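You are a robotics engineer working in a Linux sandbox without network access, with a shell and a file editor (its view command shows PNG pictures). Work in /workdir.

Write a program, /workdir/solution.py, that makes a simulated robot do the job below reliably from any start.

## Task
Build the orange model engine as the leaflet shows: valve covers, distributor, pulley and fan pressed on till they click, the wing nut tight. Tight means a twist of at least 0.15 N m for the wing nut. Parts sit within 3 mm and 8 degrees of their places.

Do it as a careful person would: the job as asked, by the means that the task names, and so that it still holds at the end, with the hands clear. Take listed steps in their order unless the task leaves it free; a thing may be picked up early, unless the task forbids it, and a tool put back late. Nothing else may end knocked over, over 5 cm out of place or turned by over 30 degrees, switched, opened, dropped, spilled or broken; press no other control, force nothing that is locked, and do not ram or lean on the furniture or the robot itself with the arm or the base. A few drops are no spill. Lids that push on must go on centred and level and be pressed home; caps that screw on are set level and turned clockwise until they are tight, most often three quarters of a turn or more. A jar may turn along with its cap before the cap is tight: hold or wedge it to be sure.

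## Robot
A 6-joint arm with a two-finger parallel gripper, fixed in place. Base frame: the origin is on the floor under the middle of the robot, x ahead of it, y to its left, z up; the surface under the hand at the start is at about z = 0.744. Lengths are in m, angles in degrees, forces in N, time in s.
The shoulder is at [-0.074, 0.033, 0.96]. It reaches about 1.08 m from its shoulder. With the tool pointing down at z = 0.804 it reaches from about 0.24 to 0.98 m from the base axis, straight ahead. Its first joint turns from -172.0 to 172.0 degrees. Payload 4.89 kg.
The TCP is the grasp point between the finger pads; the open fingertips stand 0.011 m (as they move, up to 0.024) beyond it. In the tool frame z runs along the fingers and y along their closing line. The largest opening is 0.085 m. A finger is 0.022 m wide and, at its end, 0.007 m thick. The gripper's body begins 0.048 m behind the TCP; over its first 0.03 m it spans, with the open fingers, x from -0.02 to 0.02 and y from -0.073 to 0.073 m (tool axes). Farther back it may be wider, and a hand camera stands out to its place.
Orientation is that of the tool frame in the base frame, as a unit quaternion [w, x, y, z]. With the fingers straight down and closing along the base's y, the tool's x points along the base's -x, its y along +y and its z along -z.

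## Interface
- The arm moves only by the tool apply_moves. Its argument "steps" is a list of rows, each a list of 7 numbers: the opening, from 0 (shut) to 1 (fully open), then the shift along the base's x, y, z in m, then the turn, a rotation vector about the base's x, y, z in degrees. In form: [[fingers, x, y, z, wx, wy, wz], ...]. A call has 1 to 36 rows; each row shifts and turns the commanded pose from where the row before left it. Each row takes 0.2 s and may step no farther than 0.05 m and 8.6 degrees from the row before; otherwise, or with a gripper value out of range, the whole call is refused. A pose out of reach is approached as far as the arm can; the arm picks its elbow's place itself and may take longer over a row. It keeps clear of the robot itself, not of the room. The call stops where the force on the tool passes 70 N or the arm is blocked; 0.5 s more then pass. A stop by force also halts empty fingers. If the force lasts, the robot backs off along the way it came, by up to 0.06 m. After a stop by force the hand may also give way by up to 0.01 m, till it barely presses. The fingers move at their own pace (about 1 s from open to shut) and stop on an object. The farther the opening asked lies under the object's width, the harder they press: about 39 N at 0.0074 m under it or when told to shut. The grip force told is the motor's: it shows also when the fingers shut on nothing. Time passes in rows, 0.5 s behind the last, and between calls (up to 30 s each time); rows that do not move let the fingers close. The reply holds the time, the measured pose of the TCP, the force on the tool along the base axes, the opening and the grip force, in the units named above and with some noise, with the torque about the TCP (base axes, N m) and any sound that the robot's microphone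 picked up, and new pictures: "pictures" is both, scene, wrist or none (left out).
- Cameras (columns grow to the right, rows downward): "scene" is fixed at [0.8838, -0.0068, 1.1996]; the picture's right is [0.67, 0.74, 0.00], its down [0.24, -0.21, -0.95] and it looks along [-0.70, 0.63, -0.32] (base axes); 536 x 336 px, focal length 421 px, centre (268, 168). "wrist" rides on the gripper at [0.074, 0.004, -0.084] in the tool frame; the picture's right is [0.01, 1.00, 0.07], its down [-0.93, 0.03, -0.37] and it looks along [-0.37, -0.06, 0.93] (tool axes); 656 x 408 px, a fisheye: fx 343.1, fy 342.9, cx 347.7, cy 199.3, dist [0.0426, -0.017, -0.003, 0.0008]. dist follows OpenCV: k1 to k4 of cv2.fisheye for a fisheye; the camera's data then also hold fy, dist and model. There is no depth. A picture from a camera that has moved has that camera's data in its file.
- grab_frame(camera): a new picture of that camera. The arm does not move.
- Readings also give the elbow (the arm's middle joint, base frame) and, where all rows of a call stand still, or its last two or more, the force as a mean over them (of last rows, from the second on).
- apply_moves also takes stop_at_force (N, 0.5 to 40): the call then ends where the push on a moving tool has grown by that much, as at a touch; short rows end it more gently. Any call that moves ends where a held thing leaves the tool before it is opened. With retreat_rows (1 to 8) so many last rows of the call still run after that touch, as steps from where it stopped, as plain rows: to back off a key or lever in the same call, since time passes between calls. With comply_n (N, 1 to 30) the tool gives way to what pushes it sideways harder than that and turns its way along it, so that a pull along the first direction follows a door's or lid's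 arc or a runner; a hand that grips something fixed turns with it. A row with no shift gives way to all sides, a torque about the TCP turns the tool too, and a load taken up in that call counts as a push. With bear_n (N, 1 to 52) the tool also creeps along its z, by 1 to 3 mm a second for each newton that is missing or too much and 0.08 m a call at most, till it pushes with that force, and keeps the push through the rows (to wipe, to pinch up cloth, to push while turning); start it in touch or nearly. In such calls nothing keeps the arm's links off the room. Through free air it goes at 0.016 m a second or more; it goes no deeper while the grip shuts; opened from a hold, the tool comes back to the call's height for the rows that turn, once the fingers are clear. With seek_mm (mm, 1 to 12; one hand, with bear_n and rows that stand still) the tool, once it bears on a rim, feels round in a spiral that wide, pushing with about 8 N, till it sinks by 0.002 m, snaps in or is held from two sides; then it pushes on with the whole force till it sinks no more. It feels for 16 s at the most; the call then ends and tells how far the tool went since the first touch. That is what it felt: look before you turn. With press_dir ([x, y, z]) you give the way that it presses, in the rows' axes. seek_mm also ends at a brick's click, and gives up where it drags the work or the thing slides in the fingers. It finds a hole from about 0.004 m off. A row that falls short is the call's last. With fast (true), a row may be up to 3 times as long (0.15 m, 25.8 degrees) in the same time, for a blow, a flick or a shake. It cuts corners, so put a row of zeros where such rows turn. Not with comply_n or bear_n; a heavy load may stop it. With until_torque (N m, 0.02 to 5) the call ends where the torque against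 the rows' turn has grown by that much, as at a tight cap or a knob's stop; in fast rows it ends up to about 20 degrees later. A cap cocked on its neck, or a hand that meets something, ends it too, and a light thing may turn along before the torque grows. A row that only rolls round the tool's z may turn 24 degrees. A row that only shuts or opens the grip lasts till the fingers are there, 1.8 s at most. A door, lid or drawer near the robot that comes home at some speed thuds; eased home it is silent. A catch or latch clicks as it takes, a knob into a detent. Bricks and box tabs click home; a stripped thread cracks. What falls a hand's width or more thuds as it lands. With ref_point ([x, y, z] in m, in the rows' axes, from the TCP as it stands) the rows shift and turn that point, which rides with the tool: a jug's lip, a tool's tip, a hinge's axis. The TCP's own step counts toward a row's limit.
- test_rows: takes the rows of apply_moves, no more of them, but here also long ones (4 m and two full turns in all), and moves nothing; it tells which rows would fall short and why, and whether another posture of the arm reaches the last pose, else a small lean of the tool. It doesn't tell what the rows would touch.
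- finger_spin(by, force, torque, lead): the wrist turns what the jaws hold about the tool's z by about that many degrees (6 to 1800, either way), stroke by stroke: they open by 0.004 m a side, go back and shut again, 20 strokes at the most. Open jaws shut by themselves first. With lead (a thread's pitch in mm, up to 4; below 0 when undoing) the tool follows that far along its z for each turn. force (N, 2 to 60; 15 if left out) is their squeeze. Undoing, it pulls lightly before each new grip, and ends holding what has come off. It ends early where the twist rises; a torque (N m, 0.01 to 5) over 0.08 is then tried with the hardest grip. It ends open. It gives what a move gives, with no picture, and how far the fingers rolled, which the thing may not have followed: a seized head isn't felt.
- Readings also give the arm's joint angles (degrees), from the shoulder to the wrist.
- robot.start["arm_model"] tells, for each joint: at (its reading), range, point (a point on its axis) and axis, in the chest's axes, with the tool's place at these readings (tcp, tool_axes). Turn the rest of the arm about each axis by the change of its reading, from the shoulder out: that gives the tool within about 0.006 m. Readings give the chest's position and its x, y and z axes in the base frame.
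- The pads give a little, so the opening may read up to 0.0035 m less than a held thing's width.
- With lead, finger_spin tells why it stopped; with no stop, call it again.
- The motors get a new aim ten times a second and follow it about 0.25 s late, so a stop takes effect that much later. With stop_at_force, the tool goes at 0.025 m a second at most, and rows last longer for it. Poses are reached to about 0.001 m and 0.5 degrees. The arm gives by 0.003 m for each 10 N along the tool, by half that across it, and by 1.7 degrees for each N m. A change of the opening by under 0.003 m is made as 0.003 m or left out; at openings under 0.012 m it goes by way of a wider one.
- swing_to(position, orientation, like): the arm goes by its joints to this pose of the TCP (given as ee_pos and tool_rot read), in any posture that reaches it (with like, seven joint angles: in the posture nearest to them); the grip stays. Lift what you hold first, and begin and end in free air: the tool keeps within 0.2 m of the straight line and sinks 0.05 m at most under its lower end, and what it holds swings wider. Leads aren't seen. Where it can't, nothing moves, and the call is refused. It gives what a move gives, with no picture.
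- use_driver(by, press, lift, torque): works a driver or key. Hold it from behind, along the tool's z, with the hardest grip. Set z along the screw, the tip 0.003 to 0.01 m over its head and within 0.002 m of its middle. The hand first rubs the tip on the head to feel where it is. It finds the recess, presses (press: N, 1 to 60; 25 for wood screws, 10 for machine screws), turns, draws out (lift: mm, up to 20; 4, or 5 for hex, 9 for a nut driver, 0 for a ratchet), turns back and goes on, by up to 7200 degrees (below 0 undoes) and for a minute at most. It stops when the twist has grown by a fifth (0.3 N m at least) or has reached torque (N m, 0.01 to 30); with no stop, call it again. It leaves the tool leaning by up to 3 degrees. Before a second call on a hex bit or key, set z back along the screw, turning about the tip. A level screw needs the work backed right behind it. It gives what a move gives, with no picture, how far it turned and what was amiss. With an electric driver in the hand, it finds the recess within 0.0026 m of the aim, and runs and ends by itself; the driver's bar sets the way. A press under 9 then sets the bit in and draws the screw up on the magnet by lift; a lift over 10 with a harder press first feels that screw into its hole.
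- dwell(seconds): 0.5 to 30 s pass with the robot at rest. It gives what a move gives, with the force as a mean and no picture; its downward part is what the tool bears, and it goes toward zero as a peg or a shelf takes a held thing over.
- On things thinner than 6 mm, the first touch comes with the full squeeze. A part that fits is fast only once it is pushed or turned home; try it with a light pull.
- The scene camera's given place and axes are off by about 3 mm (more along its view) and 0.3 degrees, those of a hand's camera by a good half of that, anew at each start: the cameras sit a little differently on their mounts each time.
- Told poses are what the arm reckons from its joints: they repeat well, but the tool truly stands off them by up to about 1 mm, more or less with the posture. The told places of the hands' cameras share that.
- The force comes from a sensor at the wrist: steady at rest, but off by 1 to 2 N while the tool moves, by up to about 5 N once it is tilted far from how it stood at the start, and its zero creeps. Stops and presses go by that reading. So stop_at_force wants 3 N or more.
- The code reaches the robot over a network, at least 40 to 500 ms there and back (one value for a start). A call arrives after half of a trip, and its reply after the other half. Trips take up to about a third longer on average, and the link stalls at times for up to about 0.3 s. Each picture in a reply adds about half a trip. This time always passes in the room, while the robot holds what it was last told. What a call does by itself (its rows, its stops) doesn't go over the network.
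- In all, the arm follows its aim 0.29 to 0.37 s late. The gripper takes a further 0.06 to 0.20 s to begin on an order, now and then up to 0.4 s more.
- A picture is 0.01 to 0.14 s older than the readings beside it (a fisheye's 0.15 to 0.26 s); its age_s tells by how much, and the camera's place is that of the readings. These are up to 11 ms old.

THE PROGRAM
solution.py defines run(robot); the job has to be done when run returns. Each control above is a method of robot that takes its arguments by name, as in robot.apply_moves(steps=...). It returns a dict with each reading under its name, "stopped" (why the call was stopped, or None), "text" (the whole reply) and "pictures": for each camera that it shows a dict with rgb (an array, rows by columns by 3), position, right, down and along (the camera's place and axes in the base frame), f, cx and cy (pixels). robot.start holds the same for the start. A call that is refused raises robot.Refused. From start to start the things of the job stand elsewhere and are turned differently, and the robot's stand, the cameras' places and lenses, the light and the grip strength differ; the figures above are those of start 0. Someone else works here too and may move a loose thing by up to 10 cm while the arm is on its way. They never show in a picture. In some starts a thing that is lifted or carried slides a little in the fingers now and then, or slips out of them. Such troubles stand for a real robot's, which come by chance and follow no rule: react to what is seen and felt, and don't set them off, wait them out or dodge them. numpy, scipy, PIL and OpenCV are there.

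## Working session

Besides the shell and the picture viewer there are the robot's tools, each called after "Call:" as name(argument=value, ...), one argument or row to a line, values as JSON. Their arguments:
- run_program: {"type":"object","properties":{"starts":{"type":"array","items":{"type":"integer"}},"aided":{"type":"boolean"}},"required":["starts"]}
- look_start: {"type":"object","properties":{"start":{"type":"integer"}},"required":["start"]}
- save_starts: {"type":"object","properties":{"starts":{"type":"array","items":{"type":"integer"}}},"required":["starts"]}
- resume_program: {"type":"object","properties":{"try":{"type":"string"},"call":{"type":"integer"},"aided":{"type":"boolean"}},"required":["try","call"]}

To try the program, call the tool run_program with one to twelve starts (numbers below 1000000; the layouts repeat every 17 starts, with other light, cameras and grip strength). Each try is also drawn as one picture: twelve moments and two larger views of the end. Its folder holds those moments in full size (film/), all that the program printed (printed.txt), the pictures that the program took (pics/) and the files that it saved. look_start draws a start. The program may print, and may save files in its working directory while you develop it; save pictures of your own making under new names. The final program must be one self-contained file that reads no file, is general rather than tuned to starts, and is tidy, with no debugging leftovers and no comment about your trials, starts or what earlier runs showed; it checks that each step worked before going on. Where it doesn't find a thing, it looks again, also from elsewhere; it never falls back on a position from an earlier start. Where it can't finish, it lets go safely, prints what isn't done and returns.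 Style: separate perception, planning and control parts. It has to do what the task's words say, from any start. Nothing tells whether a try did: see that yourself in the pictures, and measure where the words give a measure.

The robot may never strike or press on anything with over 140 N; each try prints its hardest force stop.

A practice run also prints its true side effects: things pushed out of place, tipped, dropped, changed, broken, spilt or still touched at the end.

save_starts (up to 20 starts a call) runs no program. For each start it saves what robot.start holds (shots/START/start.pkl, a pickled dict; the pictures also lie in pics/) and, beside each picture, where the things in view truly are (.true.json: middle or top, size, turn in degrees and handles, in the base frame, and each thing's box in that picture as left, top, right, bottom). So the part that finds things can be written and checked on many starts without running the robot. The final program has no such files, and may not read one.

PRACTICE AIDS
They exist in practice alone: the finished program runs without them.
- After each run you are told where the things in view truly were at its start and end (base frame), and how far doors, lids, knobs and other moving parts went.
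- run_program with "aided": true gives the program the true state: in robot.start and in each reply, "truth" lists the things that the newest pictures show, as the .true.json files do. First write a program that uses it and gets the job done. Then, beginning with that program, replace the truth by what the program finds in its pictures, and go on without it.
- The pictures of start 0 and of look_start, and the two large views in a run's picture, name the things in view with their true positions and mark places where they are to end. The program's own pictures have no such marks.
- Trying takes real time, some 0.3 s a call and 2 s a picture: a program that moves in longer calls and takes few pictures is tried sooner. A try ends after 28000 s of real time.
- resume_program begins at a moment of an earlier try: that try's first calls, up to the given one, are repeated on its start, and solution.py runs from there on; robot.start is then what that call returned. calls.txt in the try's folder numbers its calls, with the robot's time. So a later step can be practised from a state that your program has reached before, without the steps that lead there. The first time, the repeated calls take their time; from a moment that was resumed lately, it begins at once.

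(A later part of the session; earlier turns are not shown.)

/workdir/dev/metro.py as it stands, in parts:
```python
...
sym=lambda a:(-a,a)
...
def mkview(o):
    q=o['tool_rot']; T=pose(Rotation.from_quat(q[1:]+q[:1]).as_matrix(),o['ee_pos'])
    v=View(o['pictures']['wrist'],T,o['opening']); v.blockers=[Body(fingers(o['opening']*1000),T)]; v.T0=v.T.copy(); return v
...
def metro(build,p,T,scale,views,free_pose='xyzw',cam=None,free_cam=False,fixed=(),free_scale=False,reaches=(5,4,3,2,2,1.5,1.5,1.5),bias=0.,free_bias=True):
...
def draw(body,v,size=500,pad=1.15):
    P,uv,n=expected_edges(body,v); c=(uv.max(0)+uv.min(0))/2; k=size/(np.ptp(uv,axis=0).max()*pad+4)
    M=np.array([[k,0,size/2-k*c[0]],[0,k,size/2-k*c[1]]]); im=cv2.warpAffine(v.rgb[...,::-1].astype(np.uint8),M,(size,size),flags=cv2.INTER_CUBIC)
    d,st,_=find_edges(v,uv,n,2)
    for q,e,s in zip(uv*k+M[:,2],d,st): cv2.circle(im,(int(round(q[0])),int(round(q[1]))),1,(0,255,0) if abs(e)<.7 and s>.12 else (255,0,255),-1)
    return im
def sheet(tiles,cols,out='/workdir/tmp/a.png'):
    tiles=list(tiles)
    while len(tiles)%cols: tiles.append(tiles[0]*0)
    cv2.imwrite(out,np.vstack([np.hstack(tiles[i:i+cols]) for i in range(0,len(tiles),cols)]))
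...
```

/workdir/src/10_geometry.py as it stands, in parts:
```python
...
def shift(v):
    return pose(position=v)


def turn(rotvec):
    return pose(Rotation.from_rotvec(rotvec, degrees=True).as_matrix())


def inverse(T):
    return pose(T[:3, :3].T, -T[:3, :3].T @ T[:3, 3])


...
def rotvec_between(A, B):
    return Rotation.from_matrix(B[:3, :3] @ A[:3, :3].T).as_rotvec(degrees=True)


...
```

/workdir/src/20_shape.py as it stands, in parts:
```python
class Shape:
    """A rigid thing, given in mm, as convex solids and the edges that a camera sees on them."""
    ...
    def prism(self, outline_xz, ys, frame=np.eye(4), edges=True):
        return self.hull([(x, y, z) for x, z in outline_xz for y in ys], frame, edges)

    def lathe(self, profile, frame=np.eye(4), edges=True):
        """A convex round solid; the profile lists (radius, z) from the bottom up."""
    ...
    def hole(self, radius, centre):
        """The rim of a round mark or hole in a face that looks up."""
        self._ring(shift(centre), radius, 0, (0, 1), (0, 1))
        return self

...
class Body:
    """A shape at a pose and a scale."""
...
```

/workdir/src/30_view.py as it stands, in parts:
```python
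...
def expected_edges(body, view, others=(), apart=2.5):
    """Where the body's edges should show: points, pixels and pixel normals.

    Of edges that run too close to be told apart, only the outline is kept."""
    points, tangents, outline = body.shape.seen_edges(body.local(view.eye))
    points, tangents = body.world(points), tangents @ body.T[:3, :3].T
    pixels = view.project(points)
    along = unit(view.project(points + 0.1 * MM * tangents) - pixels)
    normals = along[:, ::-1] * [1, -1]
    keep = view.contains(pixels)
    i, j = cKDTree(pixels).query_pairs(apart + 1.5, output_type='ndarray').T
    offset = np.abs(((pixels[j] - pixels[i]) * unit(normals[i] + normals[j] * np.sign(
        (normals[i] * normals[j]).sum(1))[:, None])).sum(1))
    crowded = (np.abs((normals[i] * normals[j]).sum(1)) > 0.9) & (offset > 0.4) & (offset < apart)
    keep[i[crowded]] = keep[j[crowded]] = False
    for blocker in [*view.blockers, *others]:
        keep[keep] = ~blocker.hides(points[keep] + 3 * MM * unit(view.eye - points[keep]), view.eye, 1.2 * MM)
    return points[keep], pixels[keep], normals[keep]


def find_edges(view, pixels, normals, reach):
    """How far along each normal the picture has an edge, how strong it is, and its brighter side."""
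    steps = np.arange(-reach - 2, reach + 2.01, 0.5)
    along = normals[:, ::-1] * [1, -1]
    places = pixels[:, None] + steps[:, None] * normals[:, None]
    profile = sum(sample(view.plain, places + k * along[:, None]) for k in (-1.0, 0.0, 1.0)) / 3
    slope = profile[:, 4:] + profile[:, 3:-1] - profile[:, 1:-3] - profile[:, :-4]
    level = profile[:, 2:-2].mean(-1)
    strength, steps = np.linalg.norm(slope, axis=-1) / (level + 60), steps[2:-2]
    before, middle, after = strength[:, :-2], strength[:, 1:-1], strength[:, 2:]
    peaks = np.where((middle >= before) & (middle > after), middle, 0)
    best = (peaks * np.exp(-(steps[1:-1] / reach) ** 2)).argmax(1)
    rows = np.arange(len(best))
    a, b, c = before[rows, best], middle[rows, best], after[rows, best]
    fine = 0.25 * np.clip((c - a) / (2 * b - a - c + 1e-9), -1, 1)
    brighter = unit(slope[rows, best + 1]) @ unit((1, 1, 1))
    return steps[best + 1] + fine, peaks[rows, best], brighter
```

View /workdir/tmp/a.png

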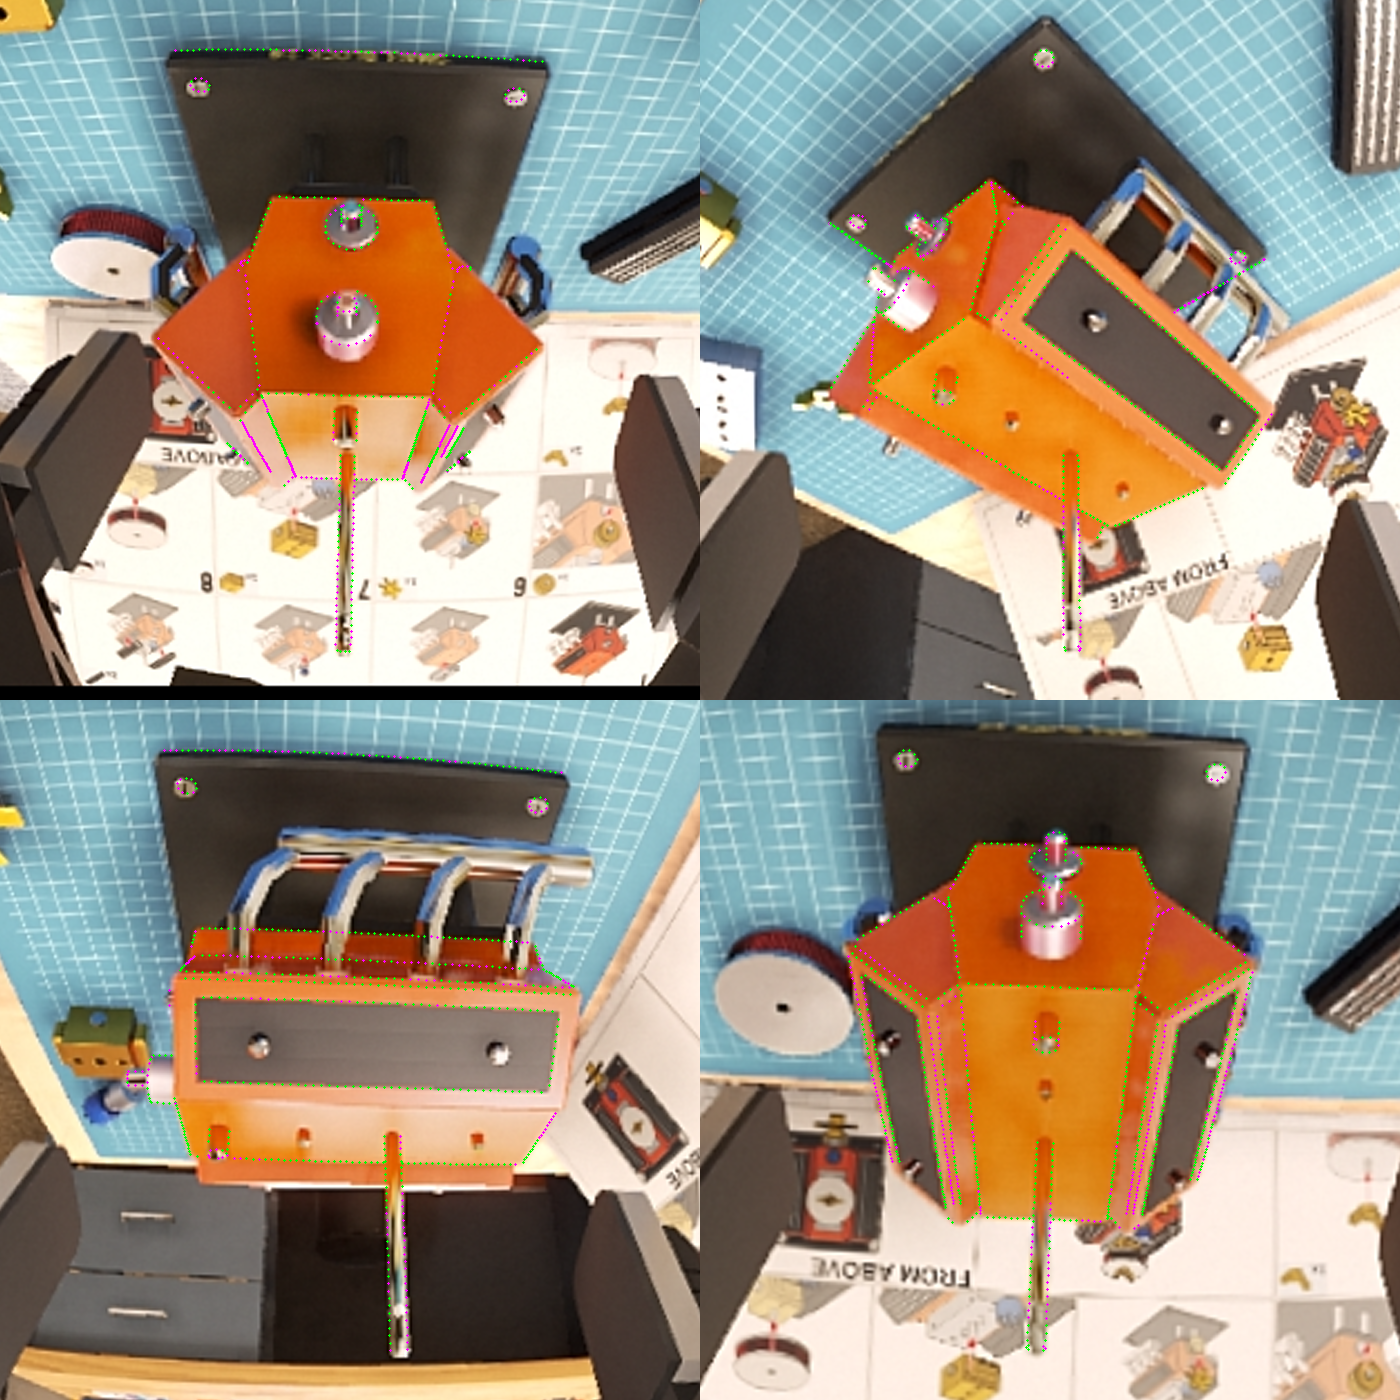

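```bash
cd /workdir; ls src dev; cat > tmp/t5.py <<'EOF'
exec(open('dev/metro.py').read())
views=[mkview(o) for o in pickle.load(open('runs/004_start12/log.pkl','rb'))]
p,T,s,cam=pickle.load(open('tmp/eng12.pkl','rb'))
for v in views:
    metro(engine,p,T,s,[v],free_pose='xyzuvw',cam=cam,fixed=list(p),reaches=(2,1.5,1.5),bias=.4)
print('tool->cam')
for v in views:
    M=inverse(v.tool)@v.T0; print(M[:3,3]*1000,rotvec_between(np.eye(4),M))
EOF
time python3 tmp/t5.py | grep -v '^$'
```

```text
dev:
base.py
e1.py
metro.py
mont.py

src:
10_geometry.py
20_shape.py
30_view.py
pos [316.458 593.484 749.398] rot [ 0.264  0.198 -8.63 ] scale 1.0800 cam [-1.404 -1.807  0.992] [-0.231  0.453 -0.374] bias 0.56 mad [0.263]
pos [317.197 592.629 749.832] rot [-0.098 -0.101 -8.594] scale 1.0800 cam [-1.404 -1.807  0.992] [-0.231  0.453 -0.374] bias 0.37 mad [0.209]
pos [317.163 592.885 749.865] rot [ 0.112 -0.086 -8.6  ] scale 1.0800 cam [-1.404 -1.807  0.992] [-0.231  0.453 -0.374] bias 0.41 mad [0.279]
pos [316.935 592.999 749.589] rot [-0.037 -0.005 -8.555] scale 1.0800 cam [-1.404 -1.807  0.992] [-0.231  0.453 -0.374] bias 0.38 mad [0.137]
pos [316.665 592.925 749.601] rot [ 0.052  0.07  -8.537] scale 1.0800 cam [-1.404 -1.807  0.992] [-0.231  0.453 -0.374] bias 0.44 mad [0.164]
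pos [316.996 592.766 749.581] rot [-0.163  0.088 -8.54 ] scale 1.0800 cam [-1.404 -1.807  0.992] [-0.231  0.453 -0.374] bias 0.40 mad [0.181]
pos [317.117 593.173 749.515] rot [ 0.028 -0.083 -8.639] scale 1.0800 cam [-1.404 -1.807  0.992] [-0.231  0.453 -0.374] bias 0.35 mad [0.125]
pos [316.312 592.778 749.633] rot [-0.111  0.245 -8.546] scale 1.0800 cam [-1.404 -1.807  0.992] [-0.231  0.453 -0.374] bias 0.36 mad [0.176]
pos [316.975 593.098 749.543] rot [ 0.029  0.007 -8.531] scale 1.0800 cam [-1.404 -1.807  0.992] [-0.231  0.453 -0.374] bias 0.34 mad [0.212]
tool->cam
[ 71.474   6.126 -81.329] [-17.455 -23.529  84.814]
[ 71.626   6.371 -81.513] [-17.438 -23.539  84.912]
[ 71.444   6.15  -81.213] [-17.448 -23.606  84.913]
[ 71.638   6.422 -81.366] [-17.41  -23.639  84.786]
[ 71.669   6.354 -81.362] [-17.446 -23.66   84.815]
[ 71.576   6.357 -81.458] [-17.332 -23.662  84.747]
[ 71.918   6.406 -81.205] [-17.523 -23.678  84.933]
[ 71.511   6.079 -81.459] [-17.547 -23.62   84.823]
[ 71.94    6.502 -81.429] [-17.44  -23.678  84.959]
real	0m1.685s
user	0m1.402s
sys	0m0.222s
```

```bash
cd /workdir; python3 - <<'EOF'
s=open('src/30_view.py').read()
s=s.replace("""    level = profile[:, 2:-2].mean(-1)
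    strength, steps = np.linalg.norm(slope, axis=-1) / (level + 60), steps[2:-2]
""","""    strength, steps = np.linalg.norm(slope, axis=-1), steps[2:-2]
""").replace("middle, 0)\n","middle, 0) / (profile[:, 3:-3].mean(-1) + 60)\n")
open('src/30_view.py','w').write(s)
EOF
cat >> dev/metro.py <<'EOF'
def manifold(p):
    s=Shape().box(sym(p['x']),sym(p['y']),(0,p['z'])).hole(p['r'],(0,0,p['z']))
    for k in (-1,1):
        s.hole(p['r2'],(0,k*p['y2'],p['z'])); s.lathe([(p['r3'],15),(p['r3'],p['z3'])],shift((0,k*p['y3'],0)))
    return s
def carb(p):
    s=Shape().box(sym(p['x']),sym(p['y']),(0,p['z'])).hole(p['r'],(0,0,p['z']))
    for k in (-1,1):
        s.hole(p['r2'],(0,k*p['y2'],p['z'])); s.box(sym(p['bx']),(k*16,k*p['by']),(p['bz0'],p['bz1']),bevel=p['bb'])
    return s
def cleaner(p):
    return Shape().lathe([(p['r'],p['z']-2),(p['r'],p['z'])]).lathe([(p['r0'],0),(p['r0'],1.5)]).lathe([(p['r1'],1),(p['r1'],p['z']-1)],edges=False).hole(p['rh'],(0,0,p['z']))
def nut(p):
    s=Shape(.8).lathe([(p['r'],0),(p['r'],p['z'])]).hole(p['rh'],(0,0,p['z']))
    for k in (0,180): s.prism([(4,1),(p['x1'],p['z1']),(p['x2'],p['z2']),(p['x3'],p['z3']),(4,p['z4'])],sym(p['t']),turn(k*Z))
    return s
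def distributor(p):
    s=Shape(1).lathe([(p['r0']-.8,0),(p['r0'],.8),(p['r0'],p['z0'])]).lathe([(p['r1'],p['z0']-1),(p['r1'],p['z1']+1)])
    s.lathe([(p['r2']-1.2,p['z1']),(p['r2'],p['z1']+1.2),(p['r2'],p['z2']-1.2),(p['r2']-1.2,p['z2'])])
    return s.lathe([(7.5,p['z2']-1),(7.5,34)],edges=False)
def fan(p):
    s=Shape().lathe([(p['r'],0),(p['r'],p['z']-1),(p['r']-1,p['z'])])
    for k in range(6): s.box((6,p['R']),sym(p['w']),sym(.5),shift((0,0,p['zb']))@turn(60*k*Z)@turn(p['a']*X))
    return s
def cover(p):
    s=Shape(1.5).box(sym(p['x']),sym(p['y']),(0,p['z0'])).box(sym(p['x1']),sym(p['y1']),(p['z0'],p['z1']),bevel=p['b'])
    return s
def pulley(p):
    return Shape(1).lathe([(p['r']-1,0),(p['r'],1),(p['r'],p['z']-1),(p['r']-1,p['z'])]).hole(p['rh'],(0,0,p['zh']))
PARTS={'intake manifold':(manifold,dict(x=17,y=36,z=16,r=2.7,r2=2.2,y2=26,r3=1.5,z3=20,y3=10),21),
'carburetor':(carb,dict(x=14,y=16,z=22,r=2.7,r2=2.2,y2=10,bx=11,by=23,bz0=4,bz1=18,bb=2),22),
'round air cleaner':(cleaner,dict(r=29,z=17,r0=28,r1=27,rh=2.7),17),
'wing nut':(nut,dict(r=6.5,z=7,rh=2.5,x1=15,z1=8,x2=15,z2=14,x3=10,z3=15,z4=7,t=1.5),15),
'distributor':(distributor,dict(r0=8,z0=11,r1=6,z1=18,r2=9.5,z2=30),34),
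'cooling fan':(fan,dict(r=8.5,z=26,R=25,w=5,zb=13,a=25),26),
'finned valve cover':(cover,dict(x=13,y=48,z0=7,x1=12.5,y1=47.5,z1=15,b=3),16),
'crank pulley':(pulley,dict(r=14.5,z=13,rh=3.6,zh=14),14)}
EOF
cat > tmp/t6.py <<'EOF'
exec(open('dev/metro.py').read())
views=[mkview(o) for o in pickle.load(open('runs/004_start12/log.pkl','rb'))]
p,T,s,cam=pickle.load(open('tmp/eng12.pkl','rb'))
p.update(gl=46,hl=52,by=54,px=60)
p,T,s,cam=metro(engine,p,T,s,views,cam=cam,free_cam=True,free_scale=True,fixed=('gl','hl','by','px'),reaches=(2,1.5,1.5,1.5))
pickle.dump((p,T,s,cam),open('tmp/eng12.pkl','wb'))
L=pickle.load(open('runs/005_start12/log.pkl','rb')); TT={}
for t in json.load(open('shots/12/pics/000_scene.true.json'))['things']: TT.setdefault(t['name'],t)
tiles=[]
for n,(b,p,h) in PARTS.items():
    vs=[mkview(o) for o in L if o['tag']==n and not o['stopped']]; t=TT[n]
    T=shift(t['centre'])@turn(t['yaw']*Z)@shift((0,0,-h/2*s*MM)); fp='xyw'; T[2,3]=0.7507
    if n=='distributor':
        T=shift(t['centre'])@turn(-60*Z)@turn(86*Y)@shift((0,0,-17*s*MM)); fp='xyzuvw'
    print(n,t['centre'],t['yaw'])
    _,T,_,_=metro(b,p,T,s,vs,cam=cam,free_pose=fp,fixed=list(p),reaches=(8,6,4,4),free_bias=False)
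    p,T,_,_=metro(b,p,T,s,vs,cam=cam,free_pose=fp+'z',free_bias=False)
    tiles+=[draw(Body(b(p),T,s),v,400) for v in (vs[0],vs[-1])]
sheet(tiles,4)
EOF
time python3 tmp/t6.py | grep -v '^$' | sed 's/cam \[.*bias/bias/'
```

```text
py0=-69.94(0.11) py1=64.62(0.14) pz=8.07(0.09) sx=49.72(0.08) sy0=-59.79(0.09) sy1=55.23(0.14) sr=3.10(0.06) bx0=23.00(0.07) bz0=46.98(0.07) bx1=28.13(0.09) bz1=71.13(0.37) bx2=20.97(0.03) gx=40.10(0.02) gz=100.97(0.03) ga=40.12(0.09) hw=17.00(0.03) hb=1.51(0.02) gw=11.02(0.01) fr=7.35(0.04) fy=65.07(0.07) fz=88.86(0.07) fpr=2.14(0.07) fpy=73.27(0.14) cr=7.15(0.07) cy=55.84(0.12) cz=57.50(0.11) cpr=2.62(0.06) cpy=63.91(0.14) str=2.29(0.02) stz=168.74(0.11) sty=8.09(0.03) dr=2.90(0.05) dz=113.41(0.11) dy=-42.89(0.07)
pos [316.929 592.988 749.324] rot [-0.   -0.   -8.54] scale 1.0830 bias 0.22 mad [0.291 0.21  0.258 0.171 0.218 0.241 0.155 0.233 0.236]
intake manifold [0.517, 0.516, 0.762] 110.0
pos [516.295 515.658 750.7  ] rot [ -0.      0.    110.761] scale 1.0830 bias -0.00 mad [0.655 0.431 0.511 0.559]
x=16.84(0.01) y=35.89(0.02) z=15.55(0.07) r=2.80(0.03) r2=2.39(0.03) y2=26.03(0.04) r3=2.02(0.03) z3=19.29(0.10) y3=10.93(0.04)
pos [516.395 515.742 750.876] rot [ -0.      0.    110.792] scale 1.0830 bias 0.00 mad [0.177 0.246 0.357 0.221]
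carburetor [0.401, 0.453, 0.763] -10.0
pos [401.252 452.435 750.7  ] rot [ 0.    -0.    -9.746] scale 1.0830 bias 0.00 mad [1.322 0.484 1.136 1.345]
x=14.91(0.01) y=15.92(0.02) z=21.65(0.08) r=2.74(0.04) r2=2.38(0.03) y2=11.01(0.04) bx=11.83(0.05) by=22.91(0.03) bz0=5.75(0.12) bz1=18.68(0.10) bb=2.03(0.03)
pos [400.917 452.634 750.362] rot [ 0.    -0.    -9.604] scale 1.0830 bias 0.00 mad [0.433 0.32  0.259 0.309]
round air cleaner [0.443, 0.626, 0.76] -175.0
pos [442.626 625.919 750.7  ] rot [   0.       0.    -169.876] scale 1.0830 bias 0.00 mad [0.321 0.292]
r=28.97(0.03) z=17.00(0.73) r0=28.00(0.73) r1=27.00(0.73) rh=2.88(0.05)
pos [442.599 625.86  751.135] rot [   0.       0.    -169.549] scale 1.0830 bias 0.00 mad [0.158 0.202]
wing nut [0.482, 0.563, 0.759] -69.0
pos [481.415 562.882 750.7  ] rot [ -0.     -0.    -68.204] scale 1.0830 bias 0.00 mad [0.654 0.66  0.639 0.566]
r=6.86(0.02) z=6.64(0.07) rh=2.63(0.03) x1=14.25(0.15) z1=7.64(0.19) x2=15.10(0.06) z2=14.65(0.09) x3=9.04(0.05) z3=14.46(0.09) z4=5.85(0.18) t=1.64(0.02)
pos [481.421 563.037 750.752] rot [ -0.     -0.    -68.313] scale 1.0830 bias 0.00 mad [0.184 0.188 0.241 0.217]
distributor [0.463, 0.435, 0.761] 121.0
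pos [453.575 450.816 760.255] rot [ 45.816  80.689 -46.075] scale 1.0830 bias 0.00 mad [0.26  0.714 1.093 0.534]
r0=8.33(0.03) z0=12.19(0.10) r1=5.94(0.04) z1=19.13(0.12) r2=9.67(0.03) z2=32.85(0.14)
pos [452.987 451.399 759.13 ] rot [ 44.133  77.576 -46.852] scale 1.0830 bias 0.00 mad [0.24  0.168 0.98  0.287]
cooling fan [0.247, 0.448, 0.765] -102.0
pos [246.694 447.759 750.7  ] rot [   0.       0.    -103.079] scale 1.0830 bias 0.00 mad [0.664 0.639 1.339 1.   ]
r=9.05(0.03) z=25.86(0.10) R=25.40(0.02) w=5.47(0.02) zb=12.98(0.09) a=20.03(0.25)
pos [246.612 447.584 750.878] rot [   0.       0.    -101.354] scale 1.0830 bias 0.00 mad [0.205 0.249 0.749 0.237]
finned valve cover [0.14, 0.507, 0.759] 71.0
pos [139.916 506.956 750.7  ] rot [-0.     0.    71.619] scale 1.0830 bias -0.00 mad [0.578 1.467 0.913 0.825]
x=11.83(0.04) y=47.90(0.04) z0=7.70(0.05) x1=12.47(0.01) y1=47.33(0.03) z1=17.16(0.07) b=3.18(0.02)
pos [139.633 506.355 749.709] rot [-0.     0.    71.546] scale 1.0830 bias -0.00 mad [0.269 0.345 0.361 0.26 ]
crank pulley [0.09, 0.653, 0.758] 12.0
pos [ 90.011 652.939 750.7  ] rot [-0.    -0.    13.546] scale 1.0830 bias -0.00 mad [0.963 0.733 2.015 1.542]
r=14.97(0.02) z=14.74(0.06) rh=3.89(0.03) zh=15.59(0.08)
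pos [ 89.941 653.172 749.439] rot [-0.    -0.    12.826] scale 1.0830 bias -0.00 mad [0.357 0.123 0.827 0.195]
real	0m17.043s
user	0m17.228s
sys	0m0.226s
```

View /workdir/tmp/a.png

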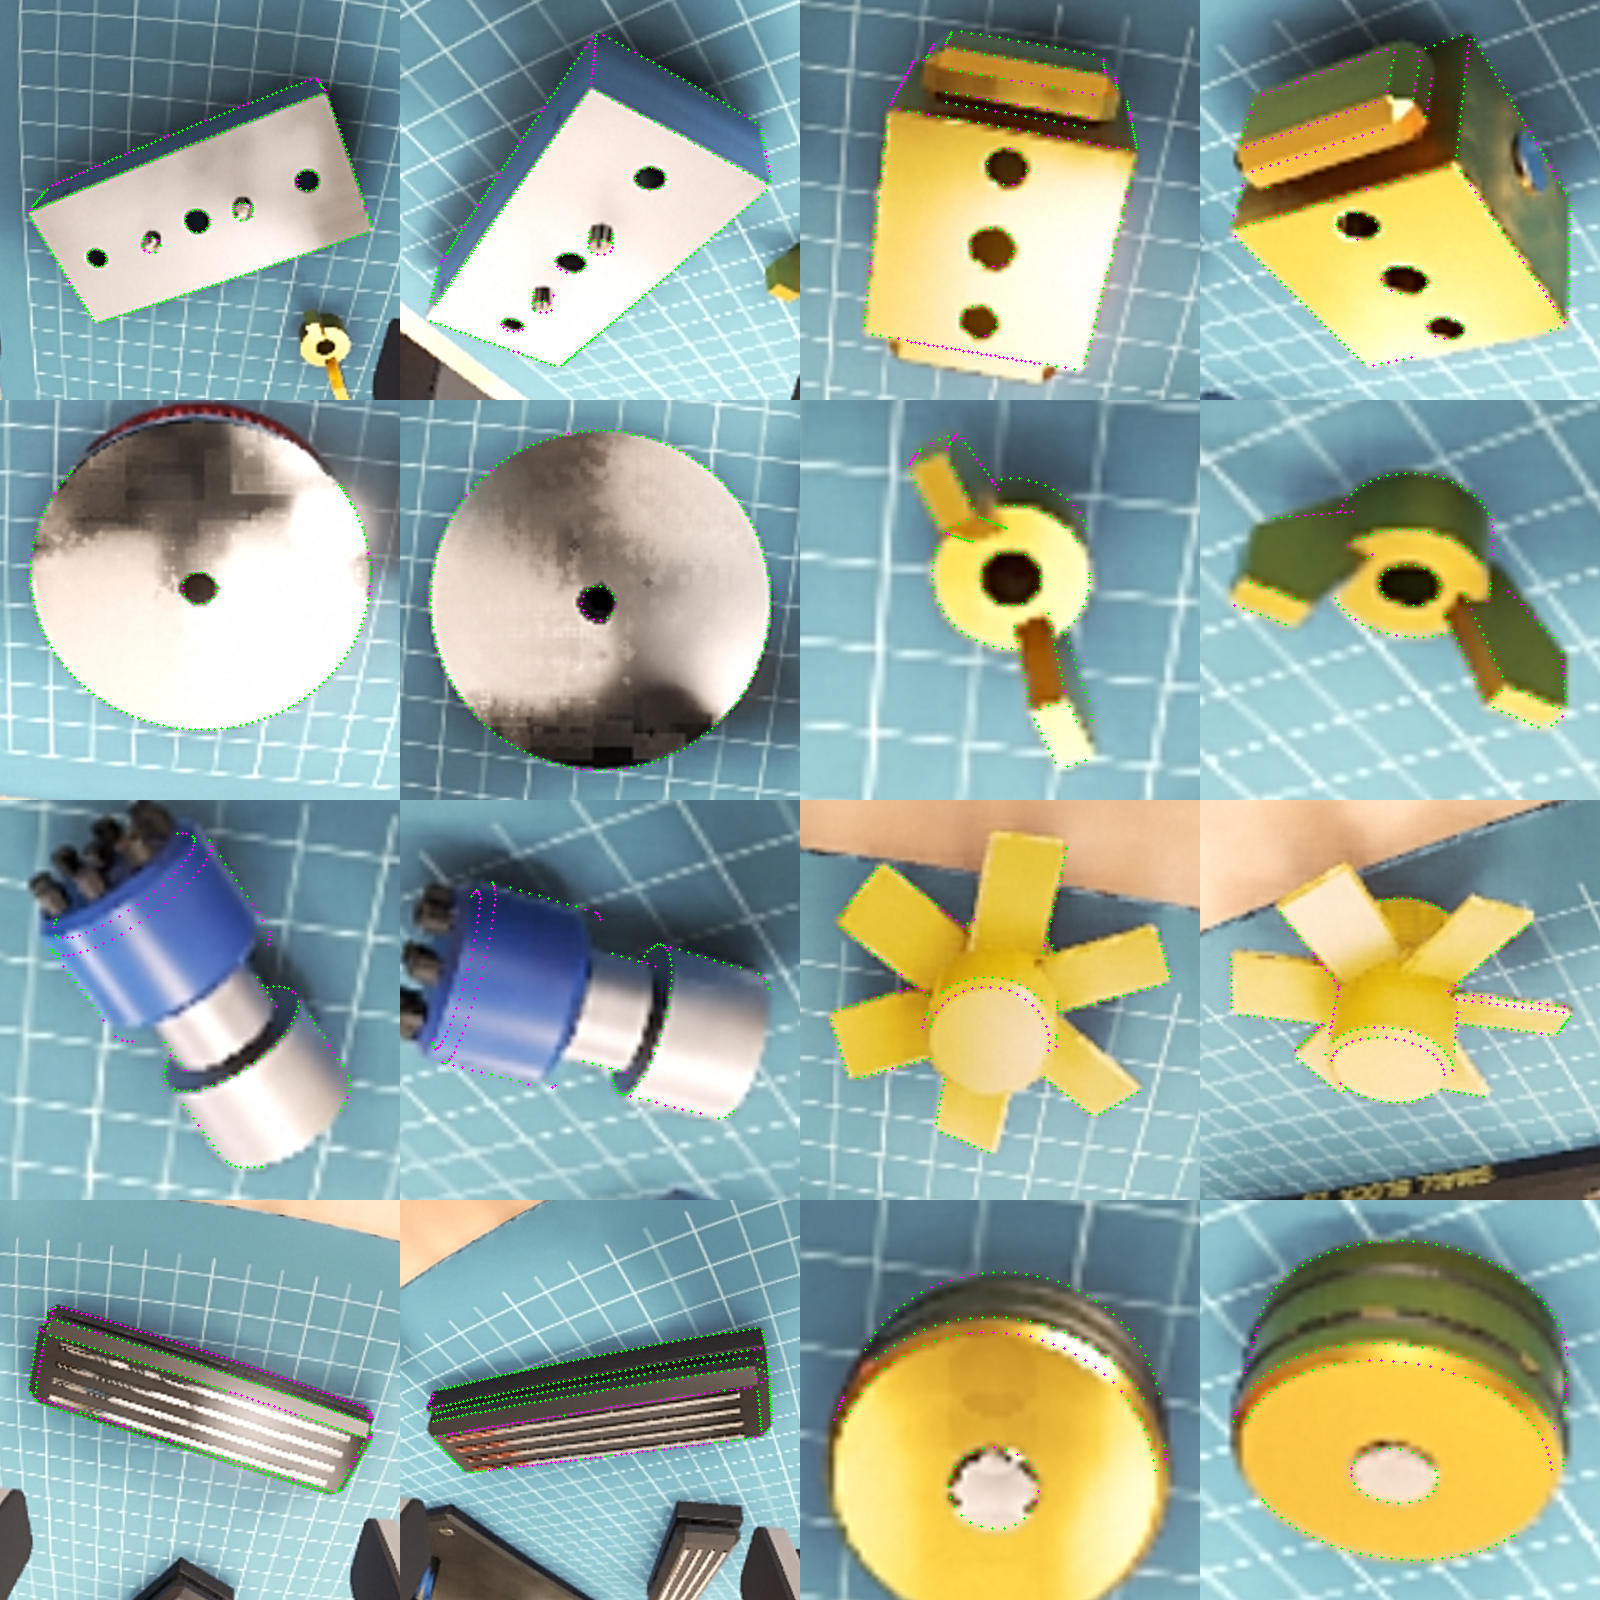

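```bash
cd /workdir; python3 - <<'EOF'
s=open('src/30_view.py').read()
s=s.replace("""    keep[i[crowded]] = keep[j[crowded]] = False
""","""    i, j = i[crowded], j[crowded]
    outward = np.linalg.norm(pixels - pixels.mean(0), axis=1)
    keep[i[~outline[i] | outline[j]]] = keep[j[~outline[j] | outline[i]]] = False
""").replace("    outward = np.linalg.norm(pixels - pixels.mean(0), axis=1)\n","")
open('src/30_view.py','w').write(s)
EOF
cat > tmp/t6.py <<'EOF'
exec(open('dev/metro.py').read())
p,T,s,cam=pickle.load(open('tmp/eng12.pkl','rb'))
L=pickle.load(open('runs/005_start12/log.pkl','rb')); TT={}
for t in json.load(open('shots/12/pics/000_scene.true.json'))['things']: TT.setdefault(t['name'],t)
tiles=[]
PARTS['finned valve cover'][1].update(x=13,y=48,z0=6,z1=15.5)
PARTS['distributor'][1].update(r0=8.3,z0=12,z1=19,r2=9.7,z2=31)
PARTS['crank pulley'][1].update(r=15,z=13,rh=4)
for n in ['finned valve cover','distributor','crank pulley']:
    b,p,h=PARTS[n]
    vs=[mkview(o) for o in L if o['tag']==n and not o['stopped']]; t=TT[n]
    T=shift(t['centre'])@turn(t['yaw']*Z)@shift((0,0,-h/2*s*MM)); fp='xyw'; T[2,3]=0.7506
    if n=='distributor':
        T=shift(t['centre'])@turn(-60*Z)@turn(86*Y)@shift((0,0,-17*s*MM)); fp='xyzuvw'
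    print(n,t['centre'],t['yaw'])
    _,T,_,_=metro(b,p,T,s,vs,cam=cam,free_pose=fp,fixed=list(p),reaches=(8,6,4,4),free_bias=False)
    p,T,_,_=metro(b,p,T,s,vs,cam=cam,free_pose=fp,free_bias=False,reaches=(3,2,2,2,1.5,1.5))
    print(T[:3,2])
    tiles+=[draw(Body(b(p),T,s),v,560) for v in (vs[1],vs[2],vs[3])]
sheet(tiles,3)
EOF
time python3 tmp/t6.py | grep -v '^$' | sed 's/cam \[.*bias/bias/'
```

```text
finned valve cover [0.14, 0.507, 0.759] 71.0
pos [139.882 506.876 750.6  ] rot [-0.     0.    71.635] scale 1.0830 bias -0.00 mad [0.605 1.661 0.647 0.778]
x=12.32(0.03) y=47.73(0.05) z0=7.36(0.04) x1=12.51(0.02) y1=47.32(0.03) z1=16.41(0.04) b=3.22(0.02)
pos [139.617 506.306 750.6  ] rot [-0.     0.    71.541] scale 1.0830 bias -0.00 mad [0.297 0.362 0.425 0.341]
[0. 0. 1.]
distributor [0.463, 0.435, 0.761] 121.0
pos [453.08  451.305 759.345] rot [ 44.425  78.547 -46.604] scale 1.0830 bias -0.00 mad [0.28  0.545 1.258 0.51 ]
r0=8.45(0.03) z0=11.56(0.05) r1=5.92(0.04) z1=18.28(0.07) r2=9.46(0.04) z2=30.68(0.11)
pos [453.023 450.865 759.665] rot [ 44.352  79.729 -45.675] scale 1.0830 bias 0.00 mad [0.188 0.183 0.877 0.2  ]
[ 0.529 -0.848  0.034]
crank pulley [0.09, 0.653, 0.758] 12.0
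pos [ 90.092 653.486 750.6  ] rot [-0.     0.    12.967] scale 1.0830 bias -0.00 mad [0.558 0.958 1.383 0.798]
r=15.01(0.01) z=13.77(0.03) rh=3.87(0.03) zh=14.63(0.06)
pos [ 89.866 653.033 750.6  ] rot [-0.     0.    13.256] scale 1.0830 bias -0.00 mad [0.493 0.283 0.969 0.247]
[-0.  0.  1.]
real	0m2.421s
user	0m2.470s
sys	0m0.094s
```

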